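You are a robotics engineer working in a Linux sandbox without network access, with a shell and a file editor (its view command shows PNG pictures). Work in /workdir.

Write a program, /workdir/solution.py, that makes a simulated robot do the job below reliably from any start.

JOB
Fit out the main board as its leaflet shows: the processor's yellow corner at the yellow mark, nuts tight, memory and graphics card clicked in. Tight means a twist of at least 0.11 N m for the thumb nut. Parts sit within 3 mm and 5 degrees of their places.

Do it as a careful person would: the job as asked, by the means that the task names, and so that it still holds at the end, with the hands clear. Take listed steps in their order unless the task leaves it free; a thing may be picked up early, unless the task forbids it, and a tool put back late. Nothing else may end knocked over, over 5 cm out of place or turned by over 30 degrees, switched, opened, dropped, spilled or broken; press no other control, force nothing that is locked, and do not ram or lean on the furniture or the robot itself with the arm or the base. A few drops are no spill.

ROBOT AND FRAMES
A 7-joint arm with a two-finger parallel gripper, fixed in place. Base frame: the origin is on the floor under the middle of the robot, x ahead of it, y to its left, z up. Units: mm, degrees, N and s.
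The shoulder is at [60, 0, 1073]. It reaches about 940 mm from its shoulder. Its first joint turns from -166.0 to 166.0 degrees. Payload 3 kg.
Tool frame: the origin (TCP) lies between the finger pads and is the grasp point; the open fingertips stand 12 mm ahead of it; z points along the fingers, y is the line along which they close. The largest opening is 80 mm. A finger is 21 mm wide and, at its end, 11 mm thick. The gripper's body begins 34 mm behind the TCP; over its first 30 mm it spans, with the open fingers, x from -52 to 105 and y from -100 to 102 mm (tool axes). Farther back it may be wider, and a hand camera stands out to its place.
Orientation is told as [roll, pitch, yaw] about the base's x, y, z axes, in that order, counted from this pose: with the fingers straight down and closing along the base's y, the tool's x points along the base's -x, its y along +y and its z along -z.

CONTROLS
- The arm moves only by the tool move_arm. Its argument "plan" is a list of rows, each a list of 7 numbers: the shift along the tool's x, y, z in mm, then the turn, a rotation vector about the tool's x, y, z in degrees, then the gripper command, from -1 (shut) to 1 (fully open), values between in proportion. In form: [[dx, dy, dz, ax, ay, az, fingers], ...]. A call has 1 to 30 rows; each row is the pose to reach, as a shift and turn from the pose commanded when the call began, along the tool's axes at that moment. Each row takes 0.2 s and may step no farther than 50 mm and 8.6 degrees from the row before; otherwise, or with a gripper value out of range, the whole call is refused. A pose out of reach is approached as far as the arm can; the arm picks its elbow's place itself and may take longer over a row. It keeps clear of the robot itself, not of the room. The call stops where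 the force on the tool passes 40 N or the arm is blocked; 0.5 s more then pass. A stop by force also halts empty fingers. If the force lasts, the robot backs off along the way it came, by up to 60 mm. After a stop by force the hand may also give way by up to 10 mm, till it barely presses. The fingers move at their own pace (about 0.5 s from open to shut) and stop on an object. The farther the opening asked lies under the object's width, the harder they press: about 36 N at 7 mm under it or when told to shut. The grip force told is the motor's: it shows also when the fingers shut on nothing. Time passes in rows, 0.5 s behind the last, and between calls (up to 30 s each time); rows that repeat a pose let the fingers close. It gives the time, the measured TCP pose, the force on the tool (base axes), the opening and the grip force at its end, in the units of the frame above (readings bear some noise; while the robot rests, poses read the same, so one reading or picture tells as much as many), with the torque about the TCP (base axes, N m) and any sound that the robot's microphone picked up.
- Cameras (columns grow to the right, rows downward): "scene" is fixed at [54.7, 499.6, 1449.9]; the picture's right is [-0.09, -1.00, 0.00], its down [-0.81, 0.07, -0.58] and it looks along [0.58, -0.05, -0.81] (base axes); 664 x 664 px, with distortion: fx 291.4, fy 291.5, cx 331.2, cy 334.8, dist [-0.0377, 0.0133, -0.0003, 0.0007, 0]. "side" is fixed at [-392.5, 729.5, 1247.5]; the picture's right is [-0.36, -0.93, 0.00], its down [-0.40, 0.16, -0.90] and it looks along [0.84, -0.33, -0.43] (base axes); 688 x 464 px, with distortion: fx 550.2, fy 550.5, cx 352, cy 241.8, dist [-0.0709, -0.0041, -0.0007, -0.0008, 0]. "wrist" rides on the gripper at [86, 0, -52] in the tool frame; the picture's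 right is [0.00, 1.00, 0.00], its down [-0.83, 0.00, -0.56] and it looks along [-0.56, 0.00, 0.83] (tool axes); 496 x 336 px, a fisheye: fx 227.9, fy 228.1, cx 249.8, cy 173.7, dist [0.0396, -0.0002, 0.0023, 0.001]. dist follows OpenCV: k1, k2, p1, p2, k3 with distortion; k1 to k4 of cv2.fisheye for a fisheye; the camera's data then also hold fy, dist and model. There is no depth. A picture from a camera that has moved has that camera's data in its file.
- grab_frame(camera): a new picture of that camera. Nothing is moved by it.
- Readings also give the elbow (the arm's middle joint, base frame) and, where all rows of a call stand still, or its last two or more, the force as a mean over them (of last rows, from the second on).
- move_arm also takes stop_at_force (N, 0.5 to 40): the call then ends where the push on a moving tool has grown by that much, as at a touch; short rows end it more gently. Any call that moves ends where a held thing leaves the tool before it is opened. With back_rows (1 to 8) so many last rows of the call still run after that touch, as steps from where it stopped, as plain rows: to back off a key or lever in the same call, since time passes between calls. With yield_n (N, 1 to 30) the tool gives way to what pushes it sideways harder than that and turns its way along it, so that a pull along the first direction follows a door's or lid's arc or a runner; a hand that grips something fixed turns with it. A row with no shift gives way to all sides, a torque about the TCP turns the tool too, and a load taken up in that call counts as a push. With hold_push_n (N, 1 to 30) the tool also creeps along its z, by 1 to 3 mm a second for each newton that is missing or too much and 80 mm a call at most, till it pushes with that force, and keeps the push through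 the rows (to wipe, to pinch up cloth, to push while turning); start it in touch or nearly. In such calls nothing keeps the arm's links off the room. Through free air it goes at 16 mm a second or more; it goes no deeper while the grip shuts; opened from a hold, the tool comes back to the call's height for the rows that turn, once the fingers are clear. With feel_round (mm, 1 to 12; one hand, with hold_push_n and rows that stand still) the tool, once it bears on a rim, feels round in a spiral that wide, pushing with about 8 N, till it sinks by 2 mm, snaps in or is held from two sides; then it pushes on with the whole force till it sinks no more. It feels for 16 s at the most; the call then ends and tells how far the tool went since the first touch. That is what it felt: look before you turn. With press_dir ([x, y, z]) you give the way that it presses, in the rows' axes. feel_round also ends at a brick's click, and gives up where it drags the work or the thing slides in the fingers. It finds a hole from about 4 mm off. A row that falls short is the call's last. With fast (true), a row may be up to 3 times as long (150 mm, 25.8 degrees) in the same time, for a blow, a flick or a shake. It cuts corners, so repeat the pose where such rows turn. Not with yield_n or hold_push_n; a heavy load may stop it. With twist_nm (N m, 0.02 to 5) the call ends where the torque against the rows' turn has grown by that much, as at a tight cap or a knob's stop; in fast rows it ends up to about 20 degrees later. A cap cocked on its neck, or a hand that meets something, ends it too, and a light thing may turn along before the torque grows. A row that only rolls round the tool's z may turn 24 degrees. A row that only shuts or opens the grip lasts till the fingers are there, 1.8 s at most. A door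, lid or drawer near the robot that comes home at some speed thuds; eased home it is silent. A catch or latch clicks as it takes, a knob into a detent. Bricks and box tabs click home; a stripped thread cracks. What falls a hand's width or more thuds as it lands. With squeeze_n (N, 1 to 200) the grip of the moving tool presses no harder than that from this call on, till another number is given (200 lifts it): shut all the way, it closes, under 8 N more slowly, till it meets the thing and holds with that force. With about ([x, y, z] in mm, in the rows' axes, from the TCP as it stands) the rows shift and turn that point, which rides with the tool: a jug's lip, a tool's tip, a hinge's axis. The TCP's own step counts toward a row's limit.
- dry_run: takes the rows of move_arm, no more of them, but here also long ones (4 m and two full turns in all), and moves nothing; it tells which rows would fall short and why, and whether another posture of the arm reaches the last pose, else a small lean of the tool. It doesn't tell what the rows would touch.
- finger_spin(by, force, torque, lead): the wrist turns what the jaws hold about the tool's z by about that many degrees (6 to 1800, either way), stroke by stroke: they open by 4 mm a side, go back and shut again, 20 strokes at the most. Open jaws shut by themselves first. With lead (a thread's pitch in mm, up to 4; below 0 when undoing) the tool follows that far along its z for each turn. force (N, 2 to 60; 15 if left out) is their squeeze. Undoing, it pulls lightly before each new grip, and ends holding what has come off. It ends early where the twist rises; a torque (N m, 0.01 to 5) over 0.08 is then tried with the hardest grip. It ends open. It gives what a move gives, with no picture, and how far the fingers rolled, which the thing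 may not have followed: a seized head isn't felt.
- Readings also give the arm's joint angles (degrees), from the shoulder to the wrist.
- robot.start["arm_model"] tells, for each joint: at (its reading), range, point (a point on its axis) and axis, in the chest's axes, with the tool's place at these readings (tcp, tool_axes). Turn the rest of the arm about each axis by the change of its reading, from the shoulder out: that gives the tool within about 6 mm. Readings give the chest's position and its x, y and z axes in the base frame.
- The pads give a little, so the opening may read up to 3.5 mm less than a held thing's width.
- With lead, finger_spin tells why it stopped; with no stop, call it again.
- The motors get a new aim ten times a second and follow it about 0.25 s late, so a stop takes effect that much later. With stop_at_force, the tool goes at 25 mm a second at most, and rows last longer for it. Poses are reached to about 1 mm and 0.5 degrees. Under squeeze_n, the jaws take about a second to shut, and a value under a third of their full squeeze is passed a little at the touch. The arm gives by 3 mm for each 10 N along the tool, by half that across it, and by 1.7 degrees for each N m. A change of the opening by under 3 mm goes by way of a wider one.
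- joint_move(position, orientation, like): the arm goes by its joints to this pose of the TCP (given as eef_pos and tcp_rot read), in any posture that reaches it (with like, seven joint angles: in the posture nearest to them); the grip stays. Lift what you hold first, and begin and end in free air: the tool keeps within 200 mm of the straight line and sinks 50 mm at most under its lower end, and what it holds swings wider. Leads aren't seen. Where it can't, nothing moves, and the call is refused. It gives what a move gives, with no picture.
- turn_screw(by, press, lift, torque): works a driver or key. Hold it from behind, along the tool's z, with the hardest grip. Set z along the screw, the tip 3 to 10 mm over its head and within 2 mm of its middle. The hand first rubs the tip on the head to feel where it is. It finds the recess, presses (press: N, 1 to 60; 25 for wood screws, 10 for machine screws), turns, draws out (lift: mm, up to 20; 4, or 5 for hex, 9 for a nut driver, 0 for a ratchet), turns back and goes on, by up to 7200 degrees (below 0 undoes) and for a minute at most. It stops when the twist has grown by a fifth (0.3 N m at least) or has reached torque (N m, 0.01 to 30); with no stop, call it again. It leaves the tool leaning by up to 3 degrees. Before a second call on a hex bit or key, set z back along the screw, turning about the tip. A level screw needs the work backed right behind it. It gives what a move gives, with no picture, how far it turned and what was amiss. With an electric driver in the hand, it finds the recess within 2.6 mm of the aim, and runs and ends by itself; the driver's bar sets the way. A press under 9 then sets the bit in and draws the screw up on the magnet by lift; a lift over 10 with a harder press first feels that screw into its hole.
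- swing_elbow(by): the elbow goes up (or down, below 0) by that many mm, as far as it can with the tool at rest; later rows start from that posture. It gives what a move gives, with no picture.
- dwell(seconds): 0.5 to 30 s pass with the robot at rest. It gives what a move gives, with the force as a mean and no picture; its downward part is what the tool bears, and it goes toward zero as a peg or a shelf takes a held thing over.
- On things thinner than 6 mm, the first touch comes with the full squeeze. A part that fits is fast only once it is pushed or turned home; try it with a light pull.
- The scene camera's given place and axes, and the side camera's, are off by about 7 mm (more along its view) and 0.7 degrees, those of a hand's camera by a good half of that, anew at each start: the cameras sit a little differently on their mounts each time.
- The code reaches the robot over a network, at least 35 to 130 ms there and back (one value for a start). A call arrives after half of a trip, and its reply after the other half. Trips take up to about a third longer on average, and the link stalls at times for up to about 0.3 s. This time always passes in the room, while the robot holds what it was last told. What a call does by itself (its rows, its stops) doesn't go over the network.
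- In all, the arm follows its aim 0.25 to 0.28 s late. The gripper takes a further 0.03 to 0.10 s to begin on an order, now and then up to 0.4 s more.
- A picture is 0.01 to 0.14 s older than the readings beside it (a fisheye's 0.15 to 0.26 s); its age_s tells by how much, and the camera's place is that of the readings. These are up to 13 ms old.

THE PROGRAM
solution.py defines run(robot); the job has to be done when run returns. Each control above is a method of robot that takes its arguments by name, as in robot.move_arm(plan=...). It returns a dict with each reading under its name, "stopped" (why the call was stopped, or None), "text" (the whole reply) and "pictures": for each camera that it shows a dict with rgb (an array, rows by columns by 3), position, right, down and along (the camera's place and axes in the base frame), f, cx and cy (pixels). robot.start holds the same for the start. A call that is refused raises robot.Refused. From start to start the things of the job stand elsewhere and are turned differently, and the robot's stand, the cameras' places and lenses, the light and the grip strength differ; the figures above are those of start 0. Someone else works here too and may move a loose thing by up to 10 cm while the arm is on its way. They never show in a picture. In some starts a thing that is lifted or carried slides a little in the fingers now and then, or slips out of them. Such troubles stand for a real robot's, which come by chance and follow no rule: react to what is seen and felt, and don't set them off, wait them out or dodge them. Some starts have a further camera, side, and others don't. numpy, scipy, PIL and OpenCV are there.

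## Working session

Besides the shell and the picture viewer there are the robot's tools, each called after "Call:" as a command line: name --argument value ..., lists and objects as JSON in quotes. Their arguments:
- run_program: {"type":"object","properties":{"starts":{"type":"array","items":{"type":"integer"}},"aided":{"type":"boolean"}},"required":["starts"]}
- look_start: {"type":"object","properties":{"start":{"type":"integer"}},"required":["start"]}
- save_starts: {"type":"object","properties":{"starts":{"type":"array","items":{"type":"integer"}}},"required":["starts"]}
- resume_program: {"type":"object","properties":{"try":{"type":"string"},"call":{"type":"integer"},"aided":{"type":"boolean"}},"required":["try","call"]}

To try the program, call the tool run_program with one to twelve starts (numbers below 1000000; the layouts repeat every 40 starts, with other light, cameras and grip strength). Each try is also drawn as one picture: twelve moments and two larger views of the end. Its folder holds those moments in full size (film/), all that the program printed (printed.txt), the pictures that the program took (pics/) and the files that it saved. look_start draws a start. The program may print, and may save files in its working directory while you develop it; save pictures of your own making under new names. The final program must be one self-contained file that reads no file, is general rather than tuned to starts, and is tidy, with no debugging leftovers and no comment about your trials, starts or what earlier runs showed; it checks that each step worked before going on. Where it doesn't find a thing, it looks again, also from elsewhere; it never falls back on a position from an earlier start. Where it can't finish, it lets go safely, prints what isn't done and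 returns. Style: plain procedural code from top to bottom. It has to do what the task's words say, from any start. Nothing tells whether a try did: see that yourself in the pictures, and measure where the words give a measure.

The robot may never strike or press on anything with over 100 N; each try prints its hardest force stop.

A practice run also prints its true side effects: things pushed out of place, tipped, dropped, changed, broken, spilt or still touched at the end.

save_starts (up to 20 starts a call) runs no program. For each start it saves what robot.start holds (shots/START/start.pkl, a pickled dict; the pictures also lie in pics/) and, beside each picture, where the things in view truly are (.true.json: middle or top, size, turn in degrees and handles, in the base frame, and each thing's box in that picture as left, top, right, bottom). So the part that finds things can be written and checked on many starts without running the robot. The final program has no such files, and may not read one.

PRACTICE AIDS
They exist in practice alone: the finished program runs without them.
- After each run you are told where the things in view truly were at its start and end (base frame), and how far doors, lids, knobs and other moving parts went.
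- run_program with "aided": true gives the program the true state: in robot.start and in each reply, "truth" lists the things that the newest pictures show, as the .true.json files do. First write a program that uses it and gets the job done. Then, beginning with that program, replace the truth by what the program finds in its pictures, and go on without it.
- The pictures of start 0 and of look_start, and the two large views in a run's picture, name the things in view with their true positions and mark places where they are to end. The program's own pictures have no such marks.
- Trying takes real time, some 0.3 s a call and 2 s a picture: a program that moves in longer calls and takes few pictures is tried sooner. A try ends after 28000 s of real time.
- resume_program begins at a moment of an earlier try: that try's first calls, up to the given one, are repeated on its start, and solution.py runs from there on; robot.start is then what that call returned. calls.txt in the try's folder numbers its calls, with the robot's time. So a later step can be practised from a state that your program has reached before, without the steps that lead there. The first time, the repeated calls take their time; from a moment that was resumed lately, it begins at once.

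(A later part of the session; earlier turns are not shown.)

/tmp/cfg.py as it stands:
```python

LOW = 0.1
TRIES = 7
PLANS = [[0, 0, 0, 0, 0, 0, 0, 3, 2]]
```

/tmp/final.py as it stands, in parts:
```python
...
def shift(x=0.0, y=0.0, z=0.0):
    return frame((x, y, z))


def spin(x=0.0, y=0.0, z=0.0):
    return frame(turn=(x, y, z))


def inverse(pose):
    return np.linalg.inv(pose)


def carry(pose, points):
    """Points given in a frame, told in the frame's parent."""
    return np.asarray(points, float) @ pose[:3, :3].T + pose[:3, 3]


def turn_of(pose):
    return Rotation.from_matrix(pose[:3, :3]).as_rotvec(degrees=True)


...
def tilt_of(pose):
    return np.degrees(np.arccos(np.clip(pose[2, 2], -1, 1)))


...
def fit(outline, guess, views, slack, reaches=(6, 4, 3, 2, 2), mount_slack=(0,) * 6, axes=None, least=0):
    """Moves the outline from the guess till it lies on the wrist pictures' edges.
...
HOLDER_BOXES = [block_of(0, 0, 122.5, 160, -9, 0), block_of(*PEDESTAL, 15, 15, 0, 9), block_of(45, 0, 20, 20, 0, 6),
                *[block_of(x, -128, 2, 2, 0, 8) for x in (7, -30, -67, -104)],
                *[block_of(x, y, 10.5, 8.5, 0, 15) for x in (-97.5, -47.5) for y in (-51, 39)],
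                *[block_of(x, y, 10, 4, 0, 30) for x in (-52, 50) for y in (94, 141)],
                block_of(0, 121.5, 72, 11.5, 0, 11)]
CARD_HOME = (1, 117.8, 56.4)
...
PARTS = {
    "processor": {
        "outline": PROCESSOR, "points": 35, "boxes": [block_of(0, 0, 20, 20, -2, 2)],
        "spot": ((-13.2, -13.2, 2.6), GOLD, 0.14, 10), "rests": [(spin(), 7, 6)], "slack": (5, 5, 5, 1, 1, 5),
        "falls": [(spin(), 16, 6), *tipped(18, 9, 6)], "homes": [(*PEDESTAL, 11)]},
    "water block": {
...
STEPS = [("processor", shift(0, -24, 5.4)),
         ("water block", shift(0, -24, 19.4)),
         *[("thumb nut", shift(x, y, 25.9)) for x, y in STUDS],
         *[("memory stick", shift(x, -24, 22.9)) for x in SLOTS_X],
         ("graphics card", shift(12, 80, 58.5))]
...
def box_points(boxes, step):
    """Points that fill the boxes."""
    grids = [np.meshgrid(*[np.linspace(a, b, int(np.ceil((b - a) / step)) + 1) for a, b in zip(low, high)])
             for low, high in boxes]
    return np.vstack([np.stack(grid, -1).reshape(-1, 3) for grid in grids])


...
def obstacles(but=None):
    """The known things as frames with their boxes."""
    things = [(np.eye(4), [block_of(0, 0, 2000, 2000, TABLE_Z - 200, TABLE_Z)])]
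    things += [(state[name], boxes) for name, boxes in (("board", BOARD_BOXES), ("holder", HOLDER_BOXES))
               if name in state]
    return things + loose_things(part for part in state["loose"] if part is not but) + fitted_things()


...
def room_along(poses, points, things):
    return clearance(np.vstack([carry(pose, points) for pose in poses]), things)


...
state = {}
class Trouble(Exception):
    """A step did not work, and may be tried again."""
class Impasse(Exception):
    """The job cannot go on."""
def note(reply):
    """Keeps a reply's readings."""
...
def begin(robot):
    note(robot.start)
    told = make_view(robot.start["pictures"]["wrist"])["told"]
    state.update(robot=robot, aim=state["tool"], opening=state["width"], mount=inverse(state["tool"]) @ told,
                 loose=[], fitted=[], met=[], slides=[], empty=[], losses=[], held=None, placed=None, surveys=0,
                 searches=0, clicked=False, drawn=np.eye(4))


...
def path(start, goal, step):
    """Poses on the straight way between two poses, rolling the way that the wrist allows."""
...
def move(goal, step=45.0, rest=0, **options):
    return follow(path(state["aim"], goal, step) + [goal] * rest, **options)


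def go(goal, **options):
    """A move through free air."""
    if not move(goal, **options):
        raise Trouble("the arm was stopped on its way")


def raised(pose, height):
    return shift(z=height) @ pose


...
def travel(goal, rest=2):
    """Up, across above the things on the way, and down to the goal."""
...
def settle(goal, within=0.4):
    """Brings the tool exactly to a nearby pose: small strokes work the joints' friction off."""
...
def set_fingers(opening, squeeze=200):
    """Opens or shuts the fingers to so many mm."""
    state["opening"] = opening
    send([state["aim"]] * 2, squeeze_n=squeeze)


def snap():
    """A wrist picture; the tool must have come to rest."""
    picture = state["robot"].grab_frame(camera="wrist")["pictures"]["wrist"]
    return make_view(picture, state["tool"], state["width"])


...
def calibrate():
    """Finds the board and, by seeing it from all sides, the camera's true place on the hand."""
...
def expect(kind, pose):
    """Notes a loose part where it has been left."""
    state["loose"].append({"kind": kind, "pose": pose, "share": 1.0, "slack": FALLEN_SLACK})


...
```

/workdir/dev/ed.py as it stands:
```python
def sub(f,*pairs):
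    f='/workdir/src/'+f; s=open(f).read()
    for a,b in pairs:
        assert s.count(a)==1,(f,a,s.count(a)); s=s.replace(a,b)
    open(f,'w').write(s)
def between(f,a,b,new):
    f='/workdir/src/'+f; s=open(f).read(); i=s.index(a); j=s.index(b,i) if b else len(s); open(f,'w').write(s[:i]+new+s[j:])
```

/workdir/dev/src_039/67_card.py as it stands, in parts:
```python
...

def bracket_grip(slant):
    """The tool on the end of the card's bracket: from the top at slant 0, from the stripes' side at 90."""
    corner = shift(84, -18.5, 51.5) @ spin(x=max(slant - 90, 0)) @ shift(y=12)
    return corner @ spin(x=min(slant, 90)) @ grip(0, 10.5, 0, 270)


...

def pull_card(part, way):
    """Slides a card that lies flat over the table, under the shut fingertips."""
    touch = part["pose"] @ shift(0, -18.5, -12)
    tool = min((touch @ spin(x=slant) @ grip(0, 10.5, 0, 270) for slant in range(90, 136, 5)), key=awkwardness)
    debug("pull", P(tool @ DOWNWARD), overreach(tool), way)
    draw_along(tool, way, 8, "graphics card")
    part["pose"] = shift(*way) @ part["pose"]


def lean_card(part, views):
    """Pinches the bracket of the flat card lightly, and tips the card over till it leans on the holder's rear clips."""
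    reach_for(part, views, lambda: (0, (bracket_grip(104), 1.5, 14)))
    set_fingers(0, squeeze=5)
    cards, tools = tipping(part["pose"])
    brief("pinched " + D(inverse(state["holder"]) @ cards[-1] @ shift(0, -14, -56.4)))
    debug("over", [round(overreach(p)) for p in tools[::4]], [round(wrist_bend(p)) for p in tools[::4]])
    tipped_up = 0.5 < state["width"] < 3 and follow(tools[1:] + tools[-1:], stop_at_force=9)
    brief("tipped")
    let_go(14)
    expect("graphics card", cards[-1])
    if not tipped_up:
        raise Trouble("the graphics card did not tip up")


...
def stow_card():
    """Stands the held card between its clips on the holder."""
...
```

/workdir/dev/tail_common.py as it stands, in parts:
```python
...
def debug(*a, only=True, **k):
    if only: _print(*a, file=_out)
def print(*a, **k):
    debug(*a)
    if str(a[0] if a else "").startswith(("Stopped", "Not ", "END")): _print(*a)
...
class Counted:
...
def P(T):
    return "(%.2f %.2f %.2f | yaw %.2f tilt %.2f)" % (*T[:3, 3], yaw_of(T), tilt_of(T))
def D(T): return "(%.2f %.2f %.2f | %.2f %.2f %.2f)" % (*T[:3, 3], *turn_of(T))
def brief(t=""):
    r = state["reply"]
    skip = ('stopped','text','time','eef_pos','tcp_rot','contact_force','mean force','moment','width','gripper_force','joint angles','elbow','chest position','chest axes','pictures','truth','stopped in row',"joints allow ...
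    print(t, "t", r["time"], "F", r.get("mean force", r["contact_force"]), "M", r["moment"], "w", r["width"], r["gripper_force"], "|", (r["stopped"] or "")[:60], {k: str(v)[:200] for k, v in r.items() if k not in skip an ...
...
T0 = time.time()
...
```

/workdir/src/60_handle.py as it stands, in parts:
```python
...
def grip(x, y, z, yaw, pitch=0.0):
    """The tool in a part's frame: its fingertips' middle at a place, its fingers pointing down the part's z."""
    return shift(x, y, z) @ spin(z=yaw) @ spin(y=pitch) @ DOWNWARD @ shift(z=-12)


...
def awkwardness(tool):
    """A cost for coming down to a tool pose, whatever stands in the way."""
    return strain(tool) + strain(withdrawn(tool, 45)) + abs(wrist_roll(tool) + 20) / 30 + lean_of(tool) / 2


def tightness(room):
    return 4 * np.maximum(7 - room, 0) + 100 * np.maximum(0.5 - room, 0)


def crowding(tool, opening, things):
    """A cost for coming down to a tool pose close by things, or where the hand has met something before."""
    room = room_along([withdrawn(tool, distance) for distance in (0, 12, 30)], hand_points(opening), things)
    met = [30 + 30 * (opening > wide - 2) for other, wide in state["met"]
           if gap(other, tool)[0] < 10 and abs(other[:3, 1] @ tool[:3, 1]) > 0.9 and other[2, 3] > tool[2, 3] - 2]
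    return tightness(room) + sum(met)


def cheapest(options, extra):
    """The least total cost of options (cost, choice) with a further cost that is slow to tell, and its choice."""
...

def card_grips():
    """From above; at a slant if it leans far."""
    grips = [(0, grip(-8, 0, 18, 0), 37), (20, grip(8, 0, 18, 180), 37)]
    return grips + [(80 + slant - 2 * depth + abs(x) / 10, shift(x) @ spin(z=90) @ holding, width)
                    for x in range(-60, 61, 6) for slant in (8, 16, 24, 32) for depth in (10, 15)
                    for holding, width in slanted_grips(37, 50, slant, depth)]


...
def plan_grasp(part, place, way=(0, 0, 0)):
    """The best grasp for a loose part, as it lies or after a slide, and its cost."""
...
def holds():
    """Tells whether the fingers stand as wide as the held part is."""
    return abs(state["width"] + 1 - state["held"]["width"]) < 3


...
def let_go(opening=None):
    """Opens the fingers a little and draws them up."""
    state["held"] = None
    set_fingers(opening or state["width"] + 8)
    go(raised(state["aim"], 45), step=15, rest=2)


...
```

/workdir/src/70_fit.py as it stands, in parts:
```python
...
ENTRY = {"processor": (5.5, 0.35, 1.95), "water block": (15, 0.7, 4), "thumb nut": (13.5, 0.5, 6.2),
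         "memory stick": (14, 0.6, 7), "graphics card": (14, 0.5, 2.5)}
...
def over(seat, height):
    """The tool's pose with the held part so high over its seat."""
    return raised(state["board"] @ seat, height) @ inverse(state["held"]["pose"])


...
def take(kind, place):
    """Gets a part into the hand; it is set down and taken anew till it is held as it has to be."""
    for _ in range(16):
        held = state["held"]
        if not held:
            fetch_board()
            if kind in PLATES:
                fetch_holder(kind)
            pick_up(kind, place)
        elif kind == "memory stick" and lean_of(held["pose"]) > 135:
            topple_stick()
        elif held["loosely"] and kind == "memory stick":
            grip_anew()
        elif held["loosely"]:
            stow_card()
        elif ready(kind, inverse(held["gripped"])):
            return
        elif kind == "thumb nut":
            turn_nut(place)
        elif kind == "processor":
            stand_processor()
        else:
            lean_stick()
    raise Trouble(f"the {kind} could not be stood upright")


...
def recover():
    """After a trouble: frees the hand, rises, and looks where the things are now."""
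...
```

```bash
cd /workdir; grep -a -h -E "grasp graphics|raise card|^pull|^drag" runs/031_start81/log.txt runs/031_start118/log.txt runs/031_start158/log.txt runs/033_*/log.txt 2>/dev/null | cut -c1-170 | head -50; python3 - <<'EOF'
exec(open('/workdir/dev/ed.py').read())
between('67_card.py','def bracket_grip(slant):','def pull_card','''COVER, CONTACTS, PLATE = shift(0, 18.5, -45.2), shift(0, -14, -56.4), shift(0, -18.5, -45.2)  # the edges at its foot
STANDING = 19.0  # at this tilt toward its fan it stands on the first two


def rolled(pose, *stages):
    """The card's poses as it is tipped over edges at its foot, over each by an angle."""
    cards = [pose]
    for foot, angle in stages:
        turns = np.linspace(0, angle, round(abs(angle) / 2.7) + 1)[1:]
        cards += [cards[-1] @ foot @ spin(x=turn) @ inverse(foot) for turn in turns]
    return cards


def rising(foot):
    """The card's and the tool's poses as the pinched card is tipped up till it stands with its cover at a place."""
    holding = inverse(state["held"]["pose"])
    side, pinch = -np.sign(holding[1, 2]), shift(84, carry(holding, (0, 0, 12))[1], 51.5)
    stages, give = ([(COVER, -57)], 52) if side < 0 else ([(CONTACTS, 87), (PLATE, 8)], 72)
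    cards = rolled(foot @ spin(x=-STANDING) @ inverse(COVER), *stages)[::-1]
    return cards, [card @ pinch @ spin(x=side * min(3.4 * index, give)) @ inverse(pinch) @ holding
                   for index, card in enumerate(cards)]


def plan_stand():
    """The place on the holder where the pinched card is best tipped up, and its cost."""
    kind, place = STEPS[-1]
    things, points = obstacles()[1:], box_points(PARTS[kind]["boxes"], 7)
    things[1] = state["holder"], HOLDER_BOXES[1:]
    spots = [shift(52, y) @ spin(z=yaw) for y in range(-100, 81, 4) for yaw in (0, 180)]
    spots += [shift(x, -5) @ spin(z=yaw) for x in range(-32, 81, 4) for yaw in (90, 270)]
    options = []
    for foot in (state["holder"] @ spot for spot in spots):
        cards, tools = rising(foot)
        cost = tightness(room_along(cards[9::4] + cards[-1:], points, things))
        cost += 15 * max(-room_along(cards[:1], points, things), 0)
        options.append((cost + awkwardness(tools[0]) + awkwardness(tools[-1]), foot))

    def extra(foot):
        cards, tools = rising(foot)
        return (crowding(tools[0], 2, obstacles()) + crowding(tools[-1], 14, obstacles())
                + plan_grasp({"kind": kind, "pose": cards[-1]}, place)[0])

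    return cheapest(options, extra)


def stand_card():
    """Carries the card by its bracket to the holder, and tips it up in a light pinch till it stands by itself."""
    cost, foot = plan_stand()
    debug("stand", round(cost), D(inverse(state["holder"]) @ foot))
    cards, tools = rising(foot)
    travel(raised(tools[0], 30))
    brief("carried")
    debug("in hand", D(inverse(state["tool"] @ state["held"]["pose"]) @ fit(card_outline, state["tool"] @ state["held"]["pose"], [snap()], (2, 3, 3, 6, 3, 4), (12, 9, 7, 5, 3, 2, 2))[0]))
    go(tools[0], step=4, rest=2)
    brief("laid")
    set_fingers(0, squeeze=5)
    brief("loosened")
    if not follow(tools[1:] + tools[-1:], stop_at_force=9):
        raise Trouble("the graphics card did not tip up")
    brief("tipped")
    card = cards[-1]
    for _ in range(4):
        card, share = fit(card_outline, card, [snap()], (3, 6, 1, 5, 1, 4), (12, 9, 7, 5, 3, 2, 2))
        excess = tilt_of(card) - STANDING - 0.9
        debug("stands?", D(inverse(cards[-1]) @ card), "tilt %.2f" % tilt_of(card), round(share, 2))
        if share < 0.4 or abs(excess) < 0.6:
            break
        turn = card @ COVER @ spin(x=np.clip(excess, -8, 8)) @ inverse(card @ COVER)
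        settle(turn @ state["tool"], 0.6)
        card = turn @ card
    let_go(14)
    expect("graphics card", card)


def tipping(pose):
    """The card's and the tool's poses as a card is tipped up from its fan, over its cover's edge, then its contacts."""
    cards = rolled(pose, (COVER, 90 - STANDING), (CONTACTS, 38.5))
    return cards, [card @ bracket_grip(-1, max(104 - 3.4 * index, 27), 12, 270) for index, card in enumerate(cards)]


''')
sub('67_card.py',("(bracket_grip(104), 1.5, 14)","(bracket_grip(-1, 104, 12, 270), 1.5, 14)"))
sub('60_handle.py',
('''def card_grips():
    """From above; at a slant if it leans far."""
    grips = [(0, grip(-8, 0, 18, 0), 37), (20, grip(8, 0, 18, 180), 37)]
''','''def bracket_grip(side, slant, depth, yaw):
    """The tool on the end of the card's bracket, from the stripes' side (-1) or the fan's (1); square at slant 90."""
    mirror = np.diag([1.0, -side, 1.0, 1.0])
    corner = shift(84, -18.5, 51.5) @ spin(x=max(slant - 90, 0)) @ shift(y=depth)
    return mirror @ corner @ spin(x=min(slant, 90)) @ grip(0, 10.5, 0, yaw) @ mirror


def card_grips():
    """From above; at a slant if it leans far; by its bracket if it lies flat."""
    grips = [(0, grip(-8, 0, 18, 0), 37), (20, grip(8, 0, 18, 180), 37)]
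    grips += [(250 + 4 * (slant - 90) + 8 * (21 - depth), bracket_grip(side, slant, depth, yaw), 1.5)
              for side in (-1, 1) for slant in (90, 96, 104) for depth in (21, 16) for yaw in (90, 270)]
'''),
('''    return abs(state["width"] + 1 - state["held"]["width"]) < 3
''','''    return abs(state["width"] + 1 - state["held"]["width"]) < 3 and state["width"] > 0.3
'''))
sub('70_fit.py',
('''        elif held["loosely"]:
            stow_card()
''','''        elif held["loosely"]:
            stow_card()
        elif held["width"] < 2:
            stand_card()
'''))
EOF
cat > dev/t_card2.py <<'EOF'


# ======== card test: the card is let fall on the way to the board, and has to be got back
rng = np.random.default_rng()
def drop_on_way(place):
    kind = state["held"]["kind"]
    goal = over(place, ENTRY[kind][0] + 18)
    global follow
    real, got = follow, []
    follow = lambda poses, **o: got.append(poses) or True
    travel(goal); follow = real
    poses = got[0]
    rows = [row for before, pose in zip([state["aim"], *poses], poses) for row in path(before, pose, 48)][:-2]
    way = np.r_[0, np.cumsum([np.linalg.norm((a[:3, 3] - b[:3, 3])[:2]) for a, b in zip(rows, rows[1:])])]
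    k = int(np.clip(np.searchsorted(way, way[-1] * rng.uniform(0.15, HIGH)) + 2, 2, len(rows)))
    rows = (rows + rows[-1:] * 3)[:k + 2]
    plan = []
    for i, pose in enumerate(rows):
        step = inverse(state["aim"]) @ pose
        plan.append([*map(float, step[:3, 3]), *map(float, turn_of(step)), -1.0 if i < k - 1 else float((state["held"]["width"] + 9) / 40 - 1)])
    note(state["robot"].move_arm(plan=plan[:30])); state["aim"] = state["tool"]
    move(raised(state["aim"], 60), step=10)
    set_fingers(0)
    print("DROPPED", kind, "row", k, "of", len(rows) - 2, P(state["tool"]))
def persist(action, *arguments):
    for attempt in range(TRIES):
        try:
            if attempt: recover()
            return action(*arguments)
        except Trouble as trouble:
            debug("TROUBLE", trouble); brief(); last = trouble
            if time.time() - T0 > LIMIT: break
    raise Impasse(last)
_survey = survey
def survey(needed=PARTS):
    if state["searches"] > 2: raise Impasse("searched enough")
    _survey(needed)
def trial(robot):
    global check_fitted
    begin(Counted(robot)); calibrate(); survey()
    check_fitted = lambda kind, seat: None
    done = 0
    try:
        for kind, place in STEPS[:2]: persist(install, kind, place)
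        kind, place = STEPS[-1]
        STEPS[2:] = [STEPS[-1], *STEPS[2:-1], STEPS[-1]]
        global wanted
        _wanted = wanted
        wanted = lambda kind: 1 if kind == "graphics card" else _wanted(kind)
        persist(take, kind, place)
        for i in range(DROPS):
            if time.time() - T0 > LIMIT: break
            if i: travel(raised(state["holder"] @ shift(*CARD_HOME), 45) @ inverse(state["held"]["pose"]))
            drop_on_way(place); state.update(met=[], searches=0)
            persist(recover)
            persist(take, kind, place)
            print("REGAINED"); done += 1
        persist(install, kind, place)
    except (Trouble, Impasse, robot.Refused) as trouble:
        print(f"Stopped: {trouble}.")
    print("END regained", done)
EOF
echo "TRIES=4; DROPS=2; HIGH=0.55; LIMIT=600" > /tmp/cfg.py; python3 dev/strip.py /tmp/final.py; ./build.sh dev/tail_common.py dev/t_card2.py /tmp/cfg.py; python3 tab.py 2>/dev/null | head -45 | cut -c1-150
```

```text
grasp graphics card 127 (60.00 -2.38 33.41 | 0.00 173.03 49.61) w 53 65 tool (387.02 620.20 808.76 | yaw 49.16 tilt 36.17)
grasp graphics card 94 (42.00 -1.24 41.22 | 0.00 178.25 25.05) w 43 55 tool (374.82 635.85 819.14 | yaw 45.12 tilt 44.46)
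grasp graphics card 15 (-8.00 0.00 30.00 | 0.00 180.00 0.00) w 37 49 tool (432.90 626.41 835.44 | yaw -46.97 tilt 0.26)
raise card (21.46 181.12 -8.69 | -0.09 0.09 -8.40) 76.53793388331277
drag holder [-50.04 -45.18  -0.  ] 30 20
dragged t 1716.7 F [1.54, 0.61, 0.73] M [-0.25, -0.43, -0.24] w 29.7 26.1 |  
pull (475.97 756.22 793.09 | yaw -146.32 tilt 34.90) -4.564889130259189 [-71.14 -62.28  -0.  ]
pulled (-75.01 13.78 -52.13 | 0.20 0.30 0.43) t 1737.5 F [2.5, 2.3, 7.8] M [0.02, -0.05, -0.02] w 0.0 20.0 |  
raise card (19.40 172.92 -8.70 | -0.98 -0.57 -4.35) 5.3426782928637975
drag holder [-3.31 -2.94 -0.  ] 30 20
dragged t 1786.9 F [1.45, 0.99, -0.06] M [-0.02, -0.38, -0.15] w 29.8 25.9 |  
pull (423.76 713.26 790.22 | yaw -142.78 tilt 9.06) -12.802996756701532 [-17.46 -15.49   0.  ]
pulled (-20.30 1.25 -3.60 | 0.11 0.36 0.02) t 1803.2 F [1.9, 2.4, 8.3] M [0.01, 0.04, -0.02] w 0.0 20.7 |  
raise card (20.36 163.19 -8.84 | -0.41 -0.29 -1.76) -7.76887125048986
drag holder [-26.13 -22.99  -0.  ] 30 20
dragged t 1852.0 F [0.52, -0.25, 0.33] M [0.18, 0.01, -0.02] w 29.9 25.7 |  
grasp graphics card 0 (84.00 -21.04 61.69 | -58.86 -58.86 -75.34) w 2 14 tool (516.73 681.24 779.35 | yaw -140.42 tilt 13.60)
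raise card (13.16 174.91 -9.34 | 0.33 -0.37 -6.74) -43.74820982273125
pull (396.36 692.10 788.88 | yaw -146.08 tilt 0.50) -18.562964007665983 [-15.86 -13.62   0.  ]
pulled (-18.17 3.81 -0.20 | 0.35 0.25 0.23) t 2083.9 F [2.4, 3.7, 8.7] M [-0.03, 0.01, 0.0] w 0.2 21.0 |  
raise card (14.10 163.66 -8.61 | -0.47 -0.27 -2.70) -47.174459598656846
pull (387.10 685.47 788.99 | yaw -142.38 tilt 0.54) -26.251310712573854 [-7.37 -6.25  0.  ]
pulled (-7.50 0.24 0.05 | 0.28 0.46 -0.08) t 2126.9 F [0.9, 1.0, 6.9] M [0.03, -0.04, -0.01] w 0.0 20.3 |  
raise card (14.54 161.20 -8.94 | -0.39 -0.26 -0.88) -47.23800522338106
drag holder [-28.09 -23.77  -0.  ] 30 20
dragged t 2174.3 F [1.0, -0.08, -0.06] M [0.02, -0.31, -0.27] w 29.6 25.5 |  
grasp graphics card 0 (84.00 -21.04 61.69 | -58.86 -58.86 -75.34) w 2 14 tool (486.79 659.05 779.21 | yaw -140.63 tilt 13.61)
grasp graphics card 35 (8.00 0.00 30.00 | 180.00 -0.00 0.00) w 37 49 tool (311.87 613.78 824.99 | yaw 129.86 tilt 26.21)
drag holder [107.4  93.6  -0. ] 30 20
dragged t 2325.4 F [-1.04, -0.07, 1.07] M [0.18, -0.21, 0.07] w 29.7 26.4 |  
raise card (22.40 181.70 -7.46 | -0.57 0.24 -8.22) 77.43320972578177
drag holder [-50.54 -45.09  -0.  ] 30 20
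dragged t 1454.3 F [0.3, 0.11, 0.63] M [0.07, -0.51, -0.29] w 29.6 38.6 |  
pull (476.12 756.13 794.02 | yaw -146.49 tilt 34.41) -4.127382584154475 [-72.81 -61.74  -0.  ]
pulled (-77.36 11.77 -51.57 | 0.02 0.49 0.06) t 1474.8 F [2.7, 1.0, 7.2] M [0.02, -0.04, -0.01] w 0.0 30.7 |  
raise card (17.50 172.09 -7.29 | -1.15 0.18 -0.20) 10.725856063733191
drag holder [-8.02 -6.99 -0.  ] 30 20
dragged t 1526.7 F [0.0, -0.59, 0.6] M [-0.09, -0.39, -0.23] w 29.8 39.0 |  
pull (421.12 714.12 791.48 | yaw -139.10 tilt 8.85) -14.64661626291388 [-21.65 -18.88   0.  ]
pulled (-24.90 -0.19 -2.58 | -0.08 0.05 -0.03) t 1543.3 F [3.1, 1.5, 9.6] M [-0.05, 0.05, -0.03] w 0.0 31.0 |  
raise card (16.71 163.91 -4.92 | -2.21 0.03 1.22) -4.64051721313059
drag holder [-25.81 -22.27  -0.  ] 30 20
dragged t 1597.1 F [0.14, -0.95, 0.3] M [0.02, 0.12, -0.17] w 29.6 39.2 |  
grasp graphics card 0 (84.00 -21.04 61.69 | -58.86 -58.86 -75.34) w 2 14 tool (510.64 683.51 779.35 | yaw -138.00 tilt 11.79)
raise card (18.99 198.63 -7.77 | 0.05 0.27 -0.40) -18.56138472751218
grasp graphics card 0 (84.00 -21.04 61.69 | -58.86 -58.86 -75.34) w 2 14 tool (512.41 675.03 780.43 | yaw -140.14 tilt 14.06)
raise card (20.68 188.75 -4.89 | -2.07 0.14 -0.54) -21.892210029816436
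drag holder [-7.06 -5.98 -0.  ] 30 20
dragged t 1929.7 F [0.25, -0.36, 0.27] M [0.03, -0.32, -0.18] w 29.5 39.0 |  
grasp graphics card 0 (84.00 -21.04 61.69 | -58.86 -58.86 -75.34) w 2 14 tool (507.32 667.66 779.50 | yaw -140.28 tilt 11.93)
unused top: []
unused in stand_card {'cost'}
lines 2141 longest 120 over 120: 0
0 ['scene', 'wrist', 'side'] eef [436.4, 212.2, 1060.1] [0.0, 0.0, 0.0] sh [0.2, 0.1, 1072.9] cam [  54.7  499.6 1449.9] 291.4 227.9
   B (537,375,765|55,t0) P (334,490,760|-45,t0) W (438,598,766|124,t8) G (459,701,805|-45,t0) M (304,684,769|-45,t2) (339,648,769|-45,t2)
   N (249,601,762|-124,t0) (129,627,753|-144,t0) (226,521,753|-116,t0) (247,476,753|-78,t0)
1 ['scene', 'wrist', 'side'] eef [217.4, 369.8, 1088.9] [0.0, 0.0, 0.0] sh [-0.1, 0.0, 1073.0] cam [  53.5  648.3 1449.5] 352.7 227.9
   B (525,299,765|-58,t0) P (306,414,760|-46,t0) W (383,448,762|44,t4) G (362,563,789|47,t58) M (281,607,769|-46,t2) (315,572,769|-46,t6)
   N (55,562,753|110,t0) (92,538,753|-68,t0) (238,374,753|-33,t0) (212,401,753|25,t180)
2 ['scene', 'wrist', 'side'] eef [413.3, 142.5, 1060.7] [0.0, 0.0, 0.0] sh [0.0, -0.0, 1073.1] cam [  54.7  646.4 1291. ] 315.9 227.9
   B (664,430,765|144,t0) P (449,531,760|-46,t0) W (525,624,767|-46,t0) G (579,739,805|-46,t0) M (423,725,769|-46,t2) (457,688,769|-46,t2)
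   N (379,639,762|49,t0) (264,662,753|49,t0) (427,615,762|-71,t0) (362,509,753|-120,t180)
3 ['scene', 'wrist', 'side'] eef [347.6, 414.5, 1070.8] [0.0, 0.0, 0.0] sh [0.2, 0.0, 1073.0] cam [  54.6  499.7 1289.8] 252.9 227.9
   B (525,453,765|113,t0) P (228,525,760|-45,t0) W (322,605,766|-87,t9) G (353,737,805|-45,t0) M (198,719,769|-45,t2) (233,684,769|-45,t2)
   N (164,779,753|-48,t0) (76,667,753|-36,t0) (150,549,762|-167,t0) (186,556,762|-45,t0)
4 ['scene', 'wrist', 'side'] eef [282.0, 404.2, 1053.9] [0.0, 0.0, 0.0] sh [-0.0, -0.0, 1073.0] cam [ 222.5  646.4 1289.8] 316.5 227.9
   B (629,423,765|6,t0) P (341,491,760|-48,t0) W (453,588,766|143,t9) G (477,695,805|-48,t0) M (321,685,769|-48,t2) (354,648,769|-48,t2)
   N (172,535,753|28,t0) (220,616,762|-131,t0) (329,571,762|178,t0) (264,464,753|-165,t0)
5 ['scene', 'wrist', 'side'] eef [455.0, 298.5, 1044.4] [0.0, 0.0, 0.0] sh [0.2, -0.0, 1072.9] cam [  53.9  648.  1449.7] 317.5 227.9
   B (580,494,765|53,t0) P (293,569,760|-45,t0) W (405,617,762|150,t3) G (418,780,805|-45,t0) M (262,763,769|-45,t2) (297,728,769|-45,t2)
   N (148,677,762|105,t0) (183,774,753|-31,t0) (292,641,762|-23,t0) (218,594,762|140,t0)
6 ['scene', 'wrist', 'side'] eef [-13.4, 375.1, 1071.7] [0.0, 0.0, 0.0] sh [0.2, 0.0, 1073.0] cam [ 398.   646.7 1449.4] 285.5 227.9
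   B (627,443,765|43,t0) P (280,549,760|-49,t0) W (433,573,758|141,t10) G (421,750,805|-49,t0) M (265,744,769|-49,t2) (297,706,769|-49,t2)
   N (185,624,762|128,t0) (195,527,753|-157,t0) (260,629,762|-141,t0) (304,649,762|160,t0)
7 ['scene', 'wrist', 'side'] eef [169.7, 439.7, 1095.3] [0.0, 0.0, 0.0] sh [0.2, -0.0, 1073.1] cam [ 222.2  646.2 1447.3] 305.9 227.9
   B (666,351,765|-72,t0) P (417,462,760|-41,t0) W (525,535,762|136,t4) G (528,681,805|-41,t0) M (374,653,769|-41,t2) (411,620,769|-41,t2)
   N (215,570,753|-94,t0) (242,646,753|-27,t0) (328,540,762|-176,t0) (379,531,762|-119,t0)
8 ['scene', 'wrist', 'side'] eef [503.8, 240.9, 1016.7] [0.0, 0.0, 0.0] sh [0.2, 0.1, 1072.8] cam [ 225.4  646.  1291.7] 317.1 227.9
   B (734,-28,765|91,t0) P (613,189,760|-92,t0) W (733,200,767|-92,t0) G (852,242,805|-92,t0) M (734,343,769|-92,t2) (732,293,769|-92,t2)
   N (708,412,753|-90,t0) (590,293,762|167,t0) (610,251,762|134,t0) (663,261,762|-54,t0)
9 ['scene', 'wrist', 'side'] eef [506.8, 232.1, 1008.3] [0.0, 0.0, 0.0] sh [0.1, 0.1, 1073.0] cam [  54.4  500.3 1289.7] 269.7 227.9
   B (511,386,765|-67,t0) P (220,485,760|-46,t0) W (338,563,764|-57,t8) G (348,694,805|-46,t0) M (193,679,769|-46,t2) (227,643,769|-46,t2)
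   N (88,566,762|-154,t0) (46,589,753|-176,t0) (139,553,762|115,t0) (178,517,762|-46,t0)
10 ['scene', 'wrist', 'side'] eef [210.1, 334.4, 1083.6] [0.0, 0.0, 0.0] sh [0.1, -0.1, 1073.0] cam [  54.5  648.  1450. ] 307.3 227.9
   B (706,397,765|-35,t0) P (422,448,760|-44,t0) W (521,528,766|147,t9) G (544,661,805|-44,t0) M (389,642,769|-44,t2) (425,607,769|-44,t2)
   N (236,571,753|126,t0) (248,525,753|-43,t0) (354,547,762|-143,t0) (366,484,762|-54,t0)
11 ['scene', 'wrist', 'side'] eef [418.6, -245.5, 994.9] [0.0, 0.0, 0.0] sh [-0.1, -0.2, 1073.2] cam [ 223.4  643.9 1292.3] 310.6 227.9
   B (687,-174,765|-95,t0) P (533,60,760|-90,t0) W (637,22,762|81,t3) G (771,121,805|-90,t0) M (648,219,769|-90,t2) (648,169,769|-90,t2)
   N (566,270,753|117,t0) (502,280,753|-8,t0) (547,137,762|177,t0) (478,106,753|52,t0)
12 ['scene', 'wrist', 'side'] eef [390.7, 400.7, 1048.1] [0.0, 0.0, 0.0] sh [-0.1, -0.1, 1072.8] cam [  55.8  649.9 1290.8] 291.0 227.9
   B (678,387,765|-48,t0) P (441,455,760|-45,t0) W (499,549,767|121,t0) G (565,666,805|-45,t0) M (410,648,769|-45,t2) (445,613,769|-45,t2)
   N (225,601,753|-19,t0) (281,624,753|43,t0) (345,673,753|171,t0) (415,520,762|-160,t0)
13 ['scene', 'wrist', 'side'] eef [488.9, 243.5, 1030.0] [0.0, 0.0, 0.0] sh [0.0, 0.1, 1073.1] cam [  52.1  646.  1449.7] 308.2 227.9
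   B (675,378,765|-150,t0) P (393,531,760|-48,t0) W (531,554,759|43,t12) G (530,734,805|-48,t0) M (373,726,769|-48,t2) (407,689,769|-48,t2)
   N (253,554,753|-102,t0) (294,594,762|-132,t0) (334,467,753|143,t0) (402,610,762|-142,t0)
14 ['scene', 'wrist', 'side'] eef [434.3, 216.2, 1049.3] [0.0, 0.0, 0.0] sh [0.1, -0.2, 1073.1] cam [  55.2  647.9 1450.7] 313.5 227.9
   B (587,380,765|-105,t0) P (321,479,760|-46,t0) W (441,555,764|119,t7) G (457,679,805|-46,t0) M (292,673,769|-46,t2) (327,637,769|-46,t2)
   N (184,511,753|-145,t0) (258,575,762|-1,t0) (248,419,753|-112,t0) (297,563,762|-114,t0)
```

```bash
cd /workdir && ls && wc -l src/* solution.py dev/final_039.py && cat dev/t_card2.py && cat /tmp/cfg.py && cat build.sh
```

```text
__pycache__
build.sh
dev
pics
runs
shots
solution.py
src
start0
tab.py
    60 src/10_geometry.py
   326 src/20_vision.py
   208 src/30_models.py
    94 src/35_room.py
   199 src/40_motion.py
   265 src/50_find.py
   436 src/60_handle.py
    73 src/62_slide.py
    90 src/65_drag.py
   147 src/67_card.py
   287 src/70_fit.py
  2314 solution.py
  2030 dev/final_039.py
  6529 total


# ======== card test: the card is let fall on the way to the board, and has to be got back
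rng = np.random.default_rng()
def drop_on_way(place):
    kind = state["held"]["kind"]
    goal = over(place, ENTRY[kind][0] + 18)
    global follow
    real, got = follow, []
    follow = lambda poses, **o: got.append(poses) or True
    travel(goal); follow = real
    poses = got[0]
    rows = [row for before, pose in zip([state["aim"], *poses], poses) for row in path(before, pose, 48)][:-2]
    way = np.r_[0, np.cumsum([np.linalg.norm((a[:3, 3] - b[:3, 3])[:2]) for a, b in zip(rows, rows[1:])])]
    k = int(np.clip(np.searchsorted(way, way[-1] * rng.uniform(0.15, HIGH)) + 2, 2, len(rows)))
    rows = (rows + rows[-1:] * 3)[:k + 2]
    plan = []
    for i, pose in enumerate(rows):
        step = inverse(state["aim"]) @ pose
        plan.append([*map(float, step[:3, 3]), *map(float, turn_of(step)), -1.0 if i < k - 1 else float((state["held"]["width"] + 9) / 40 - 1)])
    note(state["robot"].move_arm(plan=plan[:30])); state["aim"] = state["tool"]
    move(raised(state["aim"], 60), step=10)
    set_fingers(0)
    print("DROPPED", kind, "row", k, "of", len(rows) - 2, P(state["tool"]))
def persist(action, *arguments):
    for attempt in range(TRIES):
        try:
            if attempt: recover()
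            return action(*arguments)
        except Trouble as trouble:
            debug("TROUBLE", trouble); brief(); last = trouble
            if time.time() - T0 > LIMIT: break
    raise Impasse(last)
_survey = survey
def survey(needed=PARTS):
    if state["searches"] > 2: raise Impasse("searched enough")
    _survey(needed)
def trial(robot):
    global check_fitted
    begin(Counted(robot)); calibrate(); survey()
    check_fitted = lambda kind, seat: None
    done = 0
    try:
        for kind, place in STEPS[:2]: persist(install, kind, place)
        kind, place = STEPS[-1]
        STEPS[2:] = [STEPS[-1], *STEPS[2:-1], STEPS[-1]]
        global wanted
        _wanted = wanted
        wanted = lambda kind: 1 if kind == "graphics card" else _wanted(kind)
        persist(take, kind, place)
        for i in range(DROPS):
            if time.time() - T0 > LIMIT: break
            if i: travel(raised(state["holder"] @ shift(*CARD_HOME), 45) @ inverse(state["held"]["pose"]))
            drop_on_way(place); state.update(met=[], searches=0)
            persist(recover)
            persist(take, kind, place)
            print("REGAINED"); done += 1
        persist(install, kind, place)
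    except (Trouble, Impasse, robot.Refused) as trouble:
        print(f"Stopped: {trouble}.")
    print("END regained", done)
TRIES=4; DROPS=2; HIGH=0.55; LIMIT=600
#!/bin/bash
# build.sh [tail files...]
cd /workdir; cat src/*.py "$@" > solution.py; python3 -m py_compile solution.py
```

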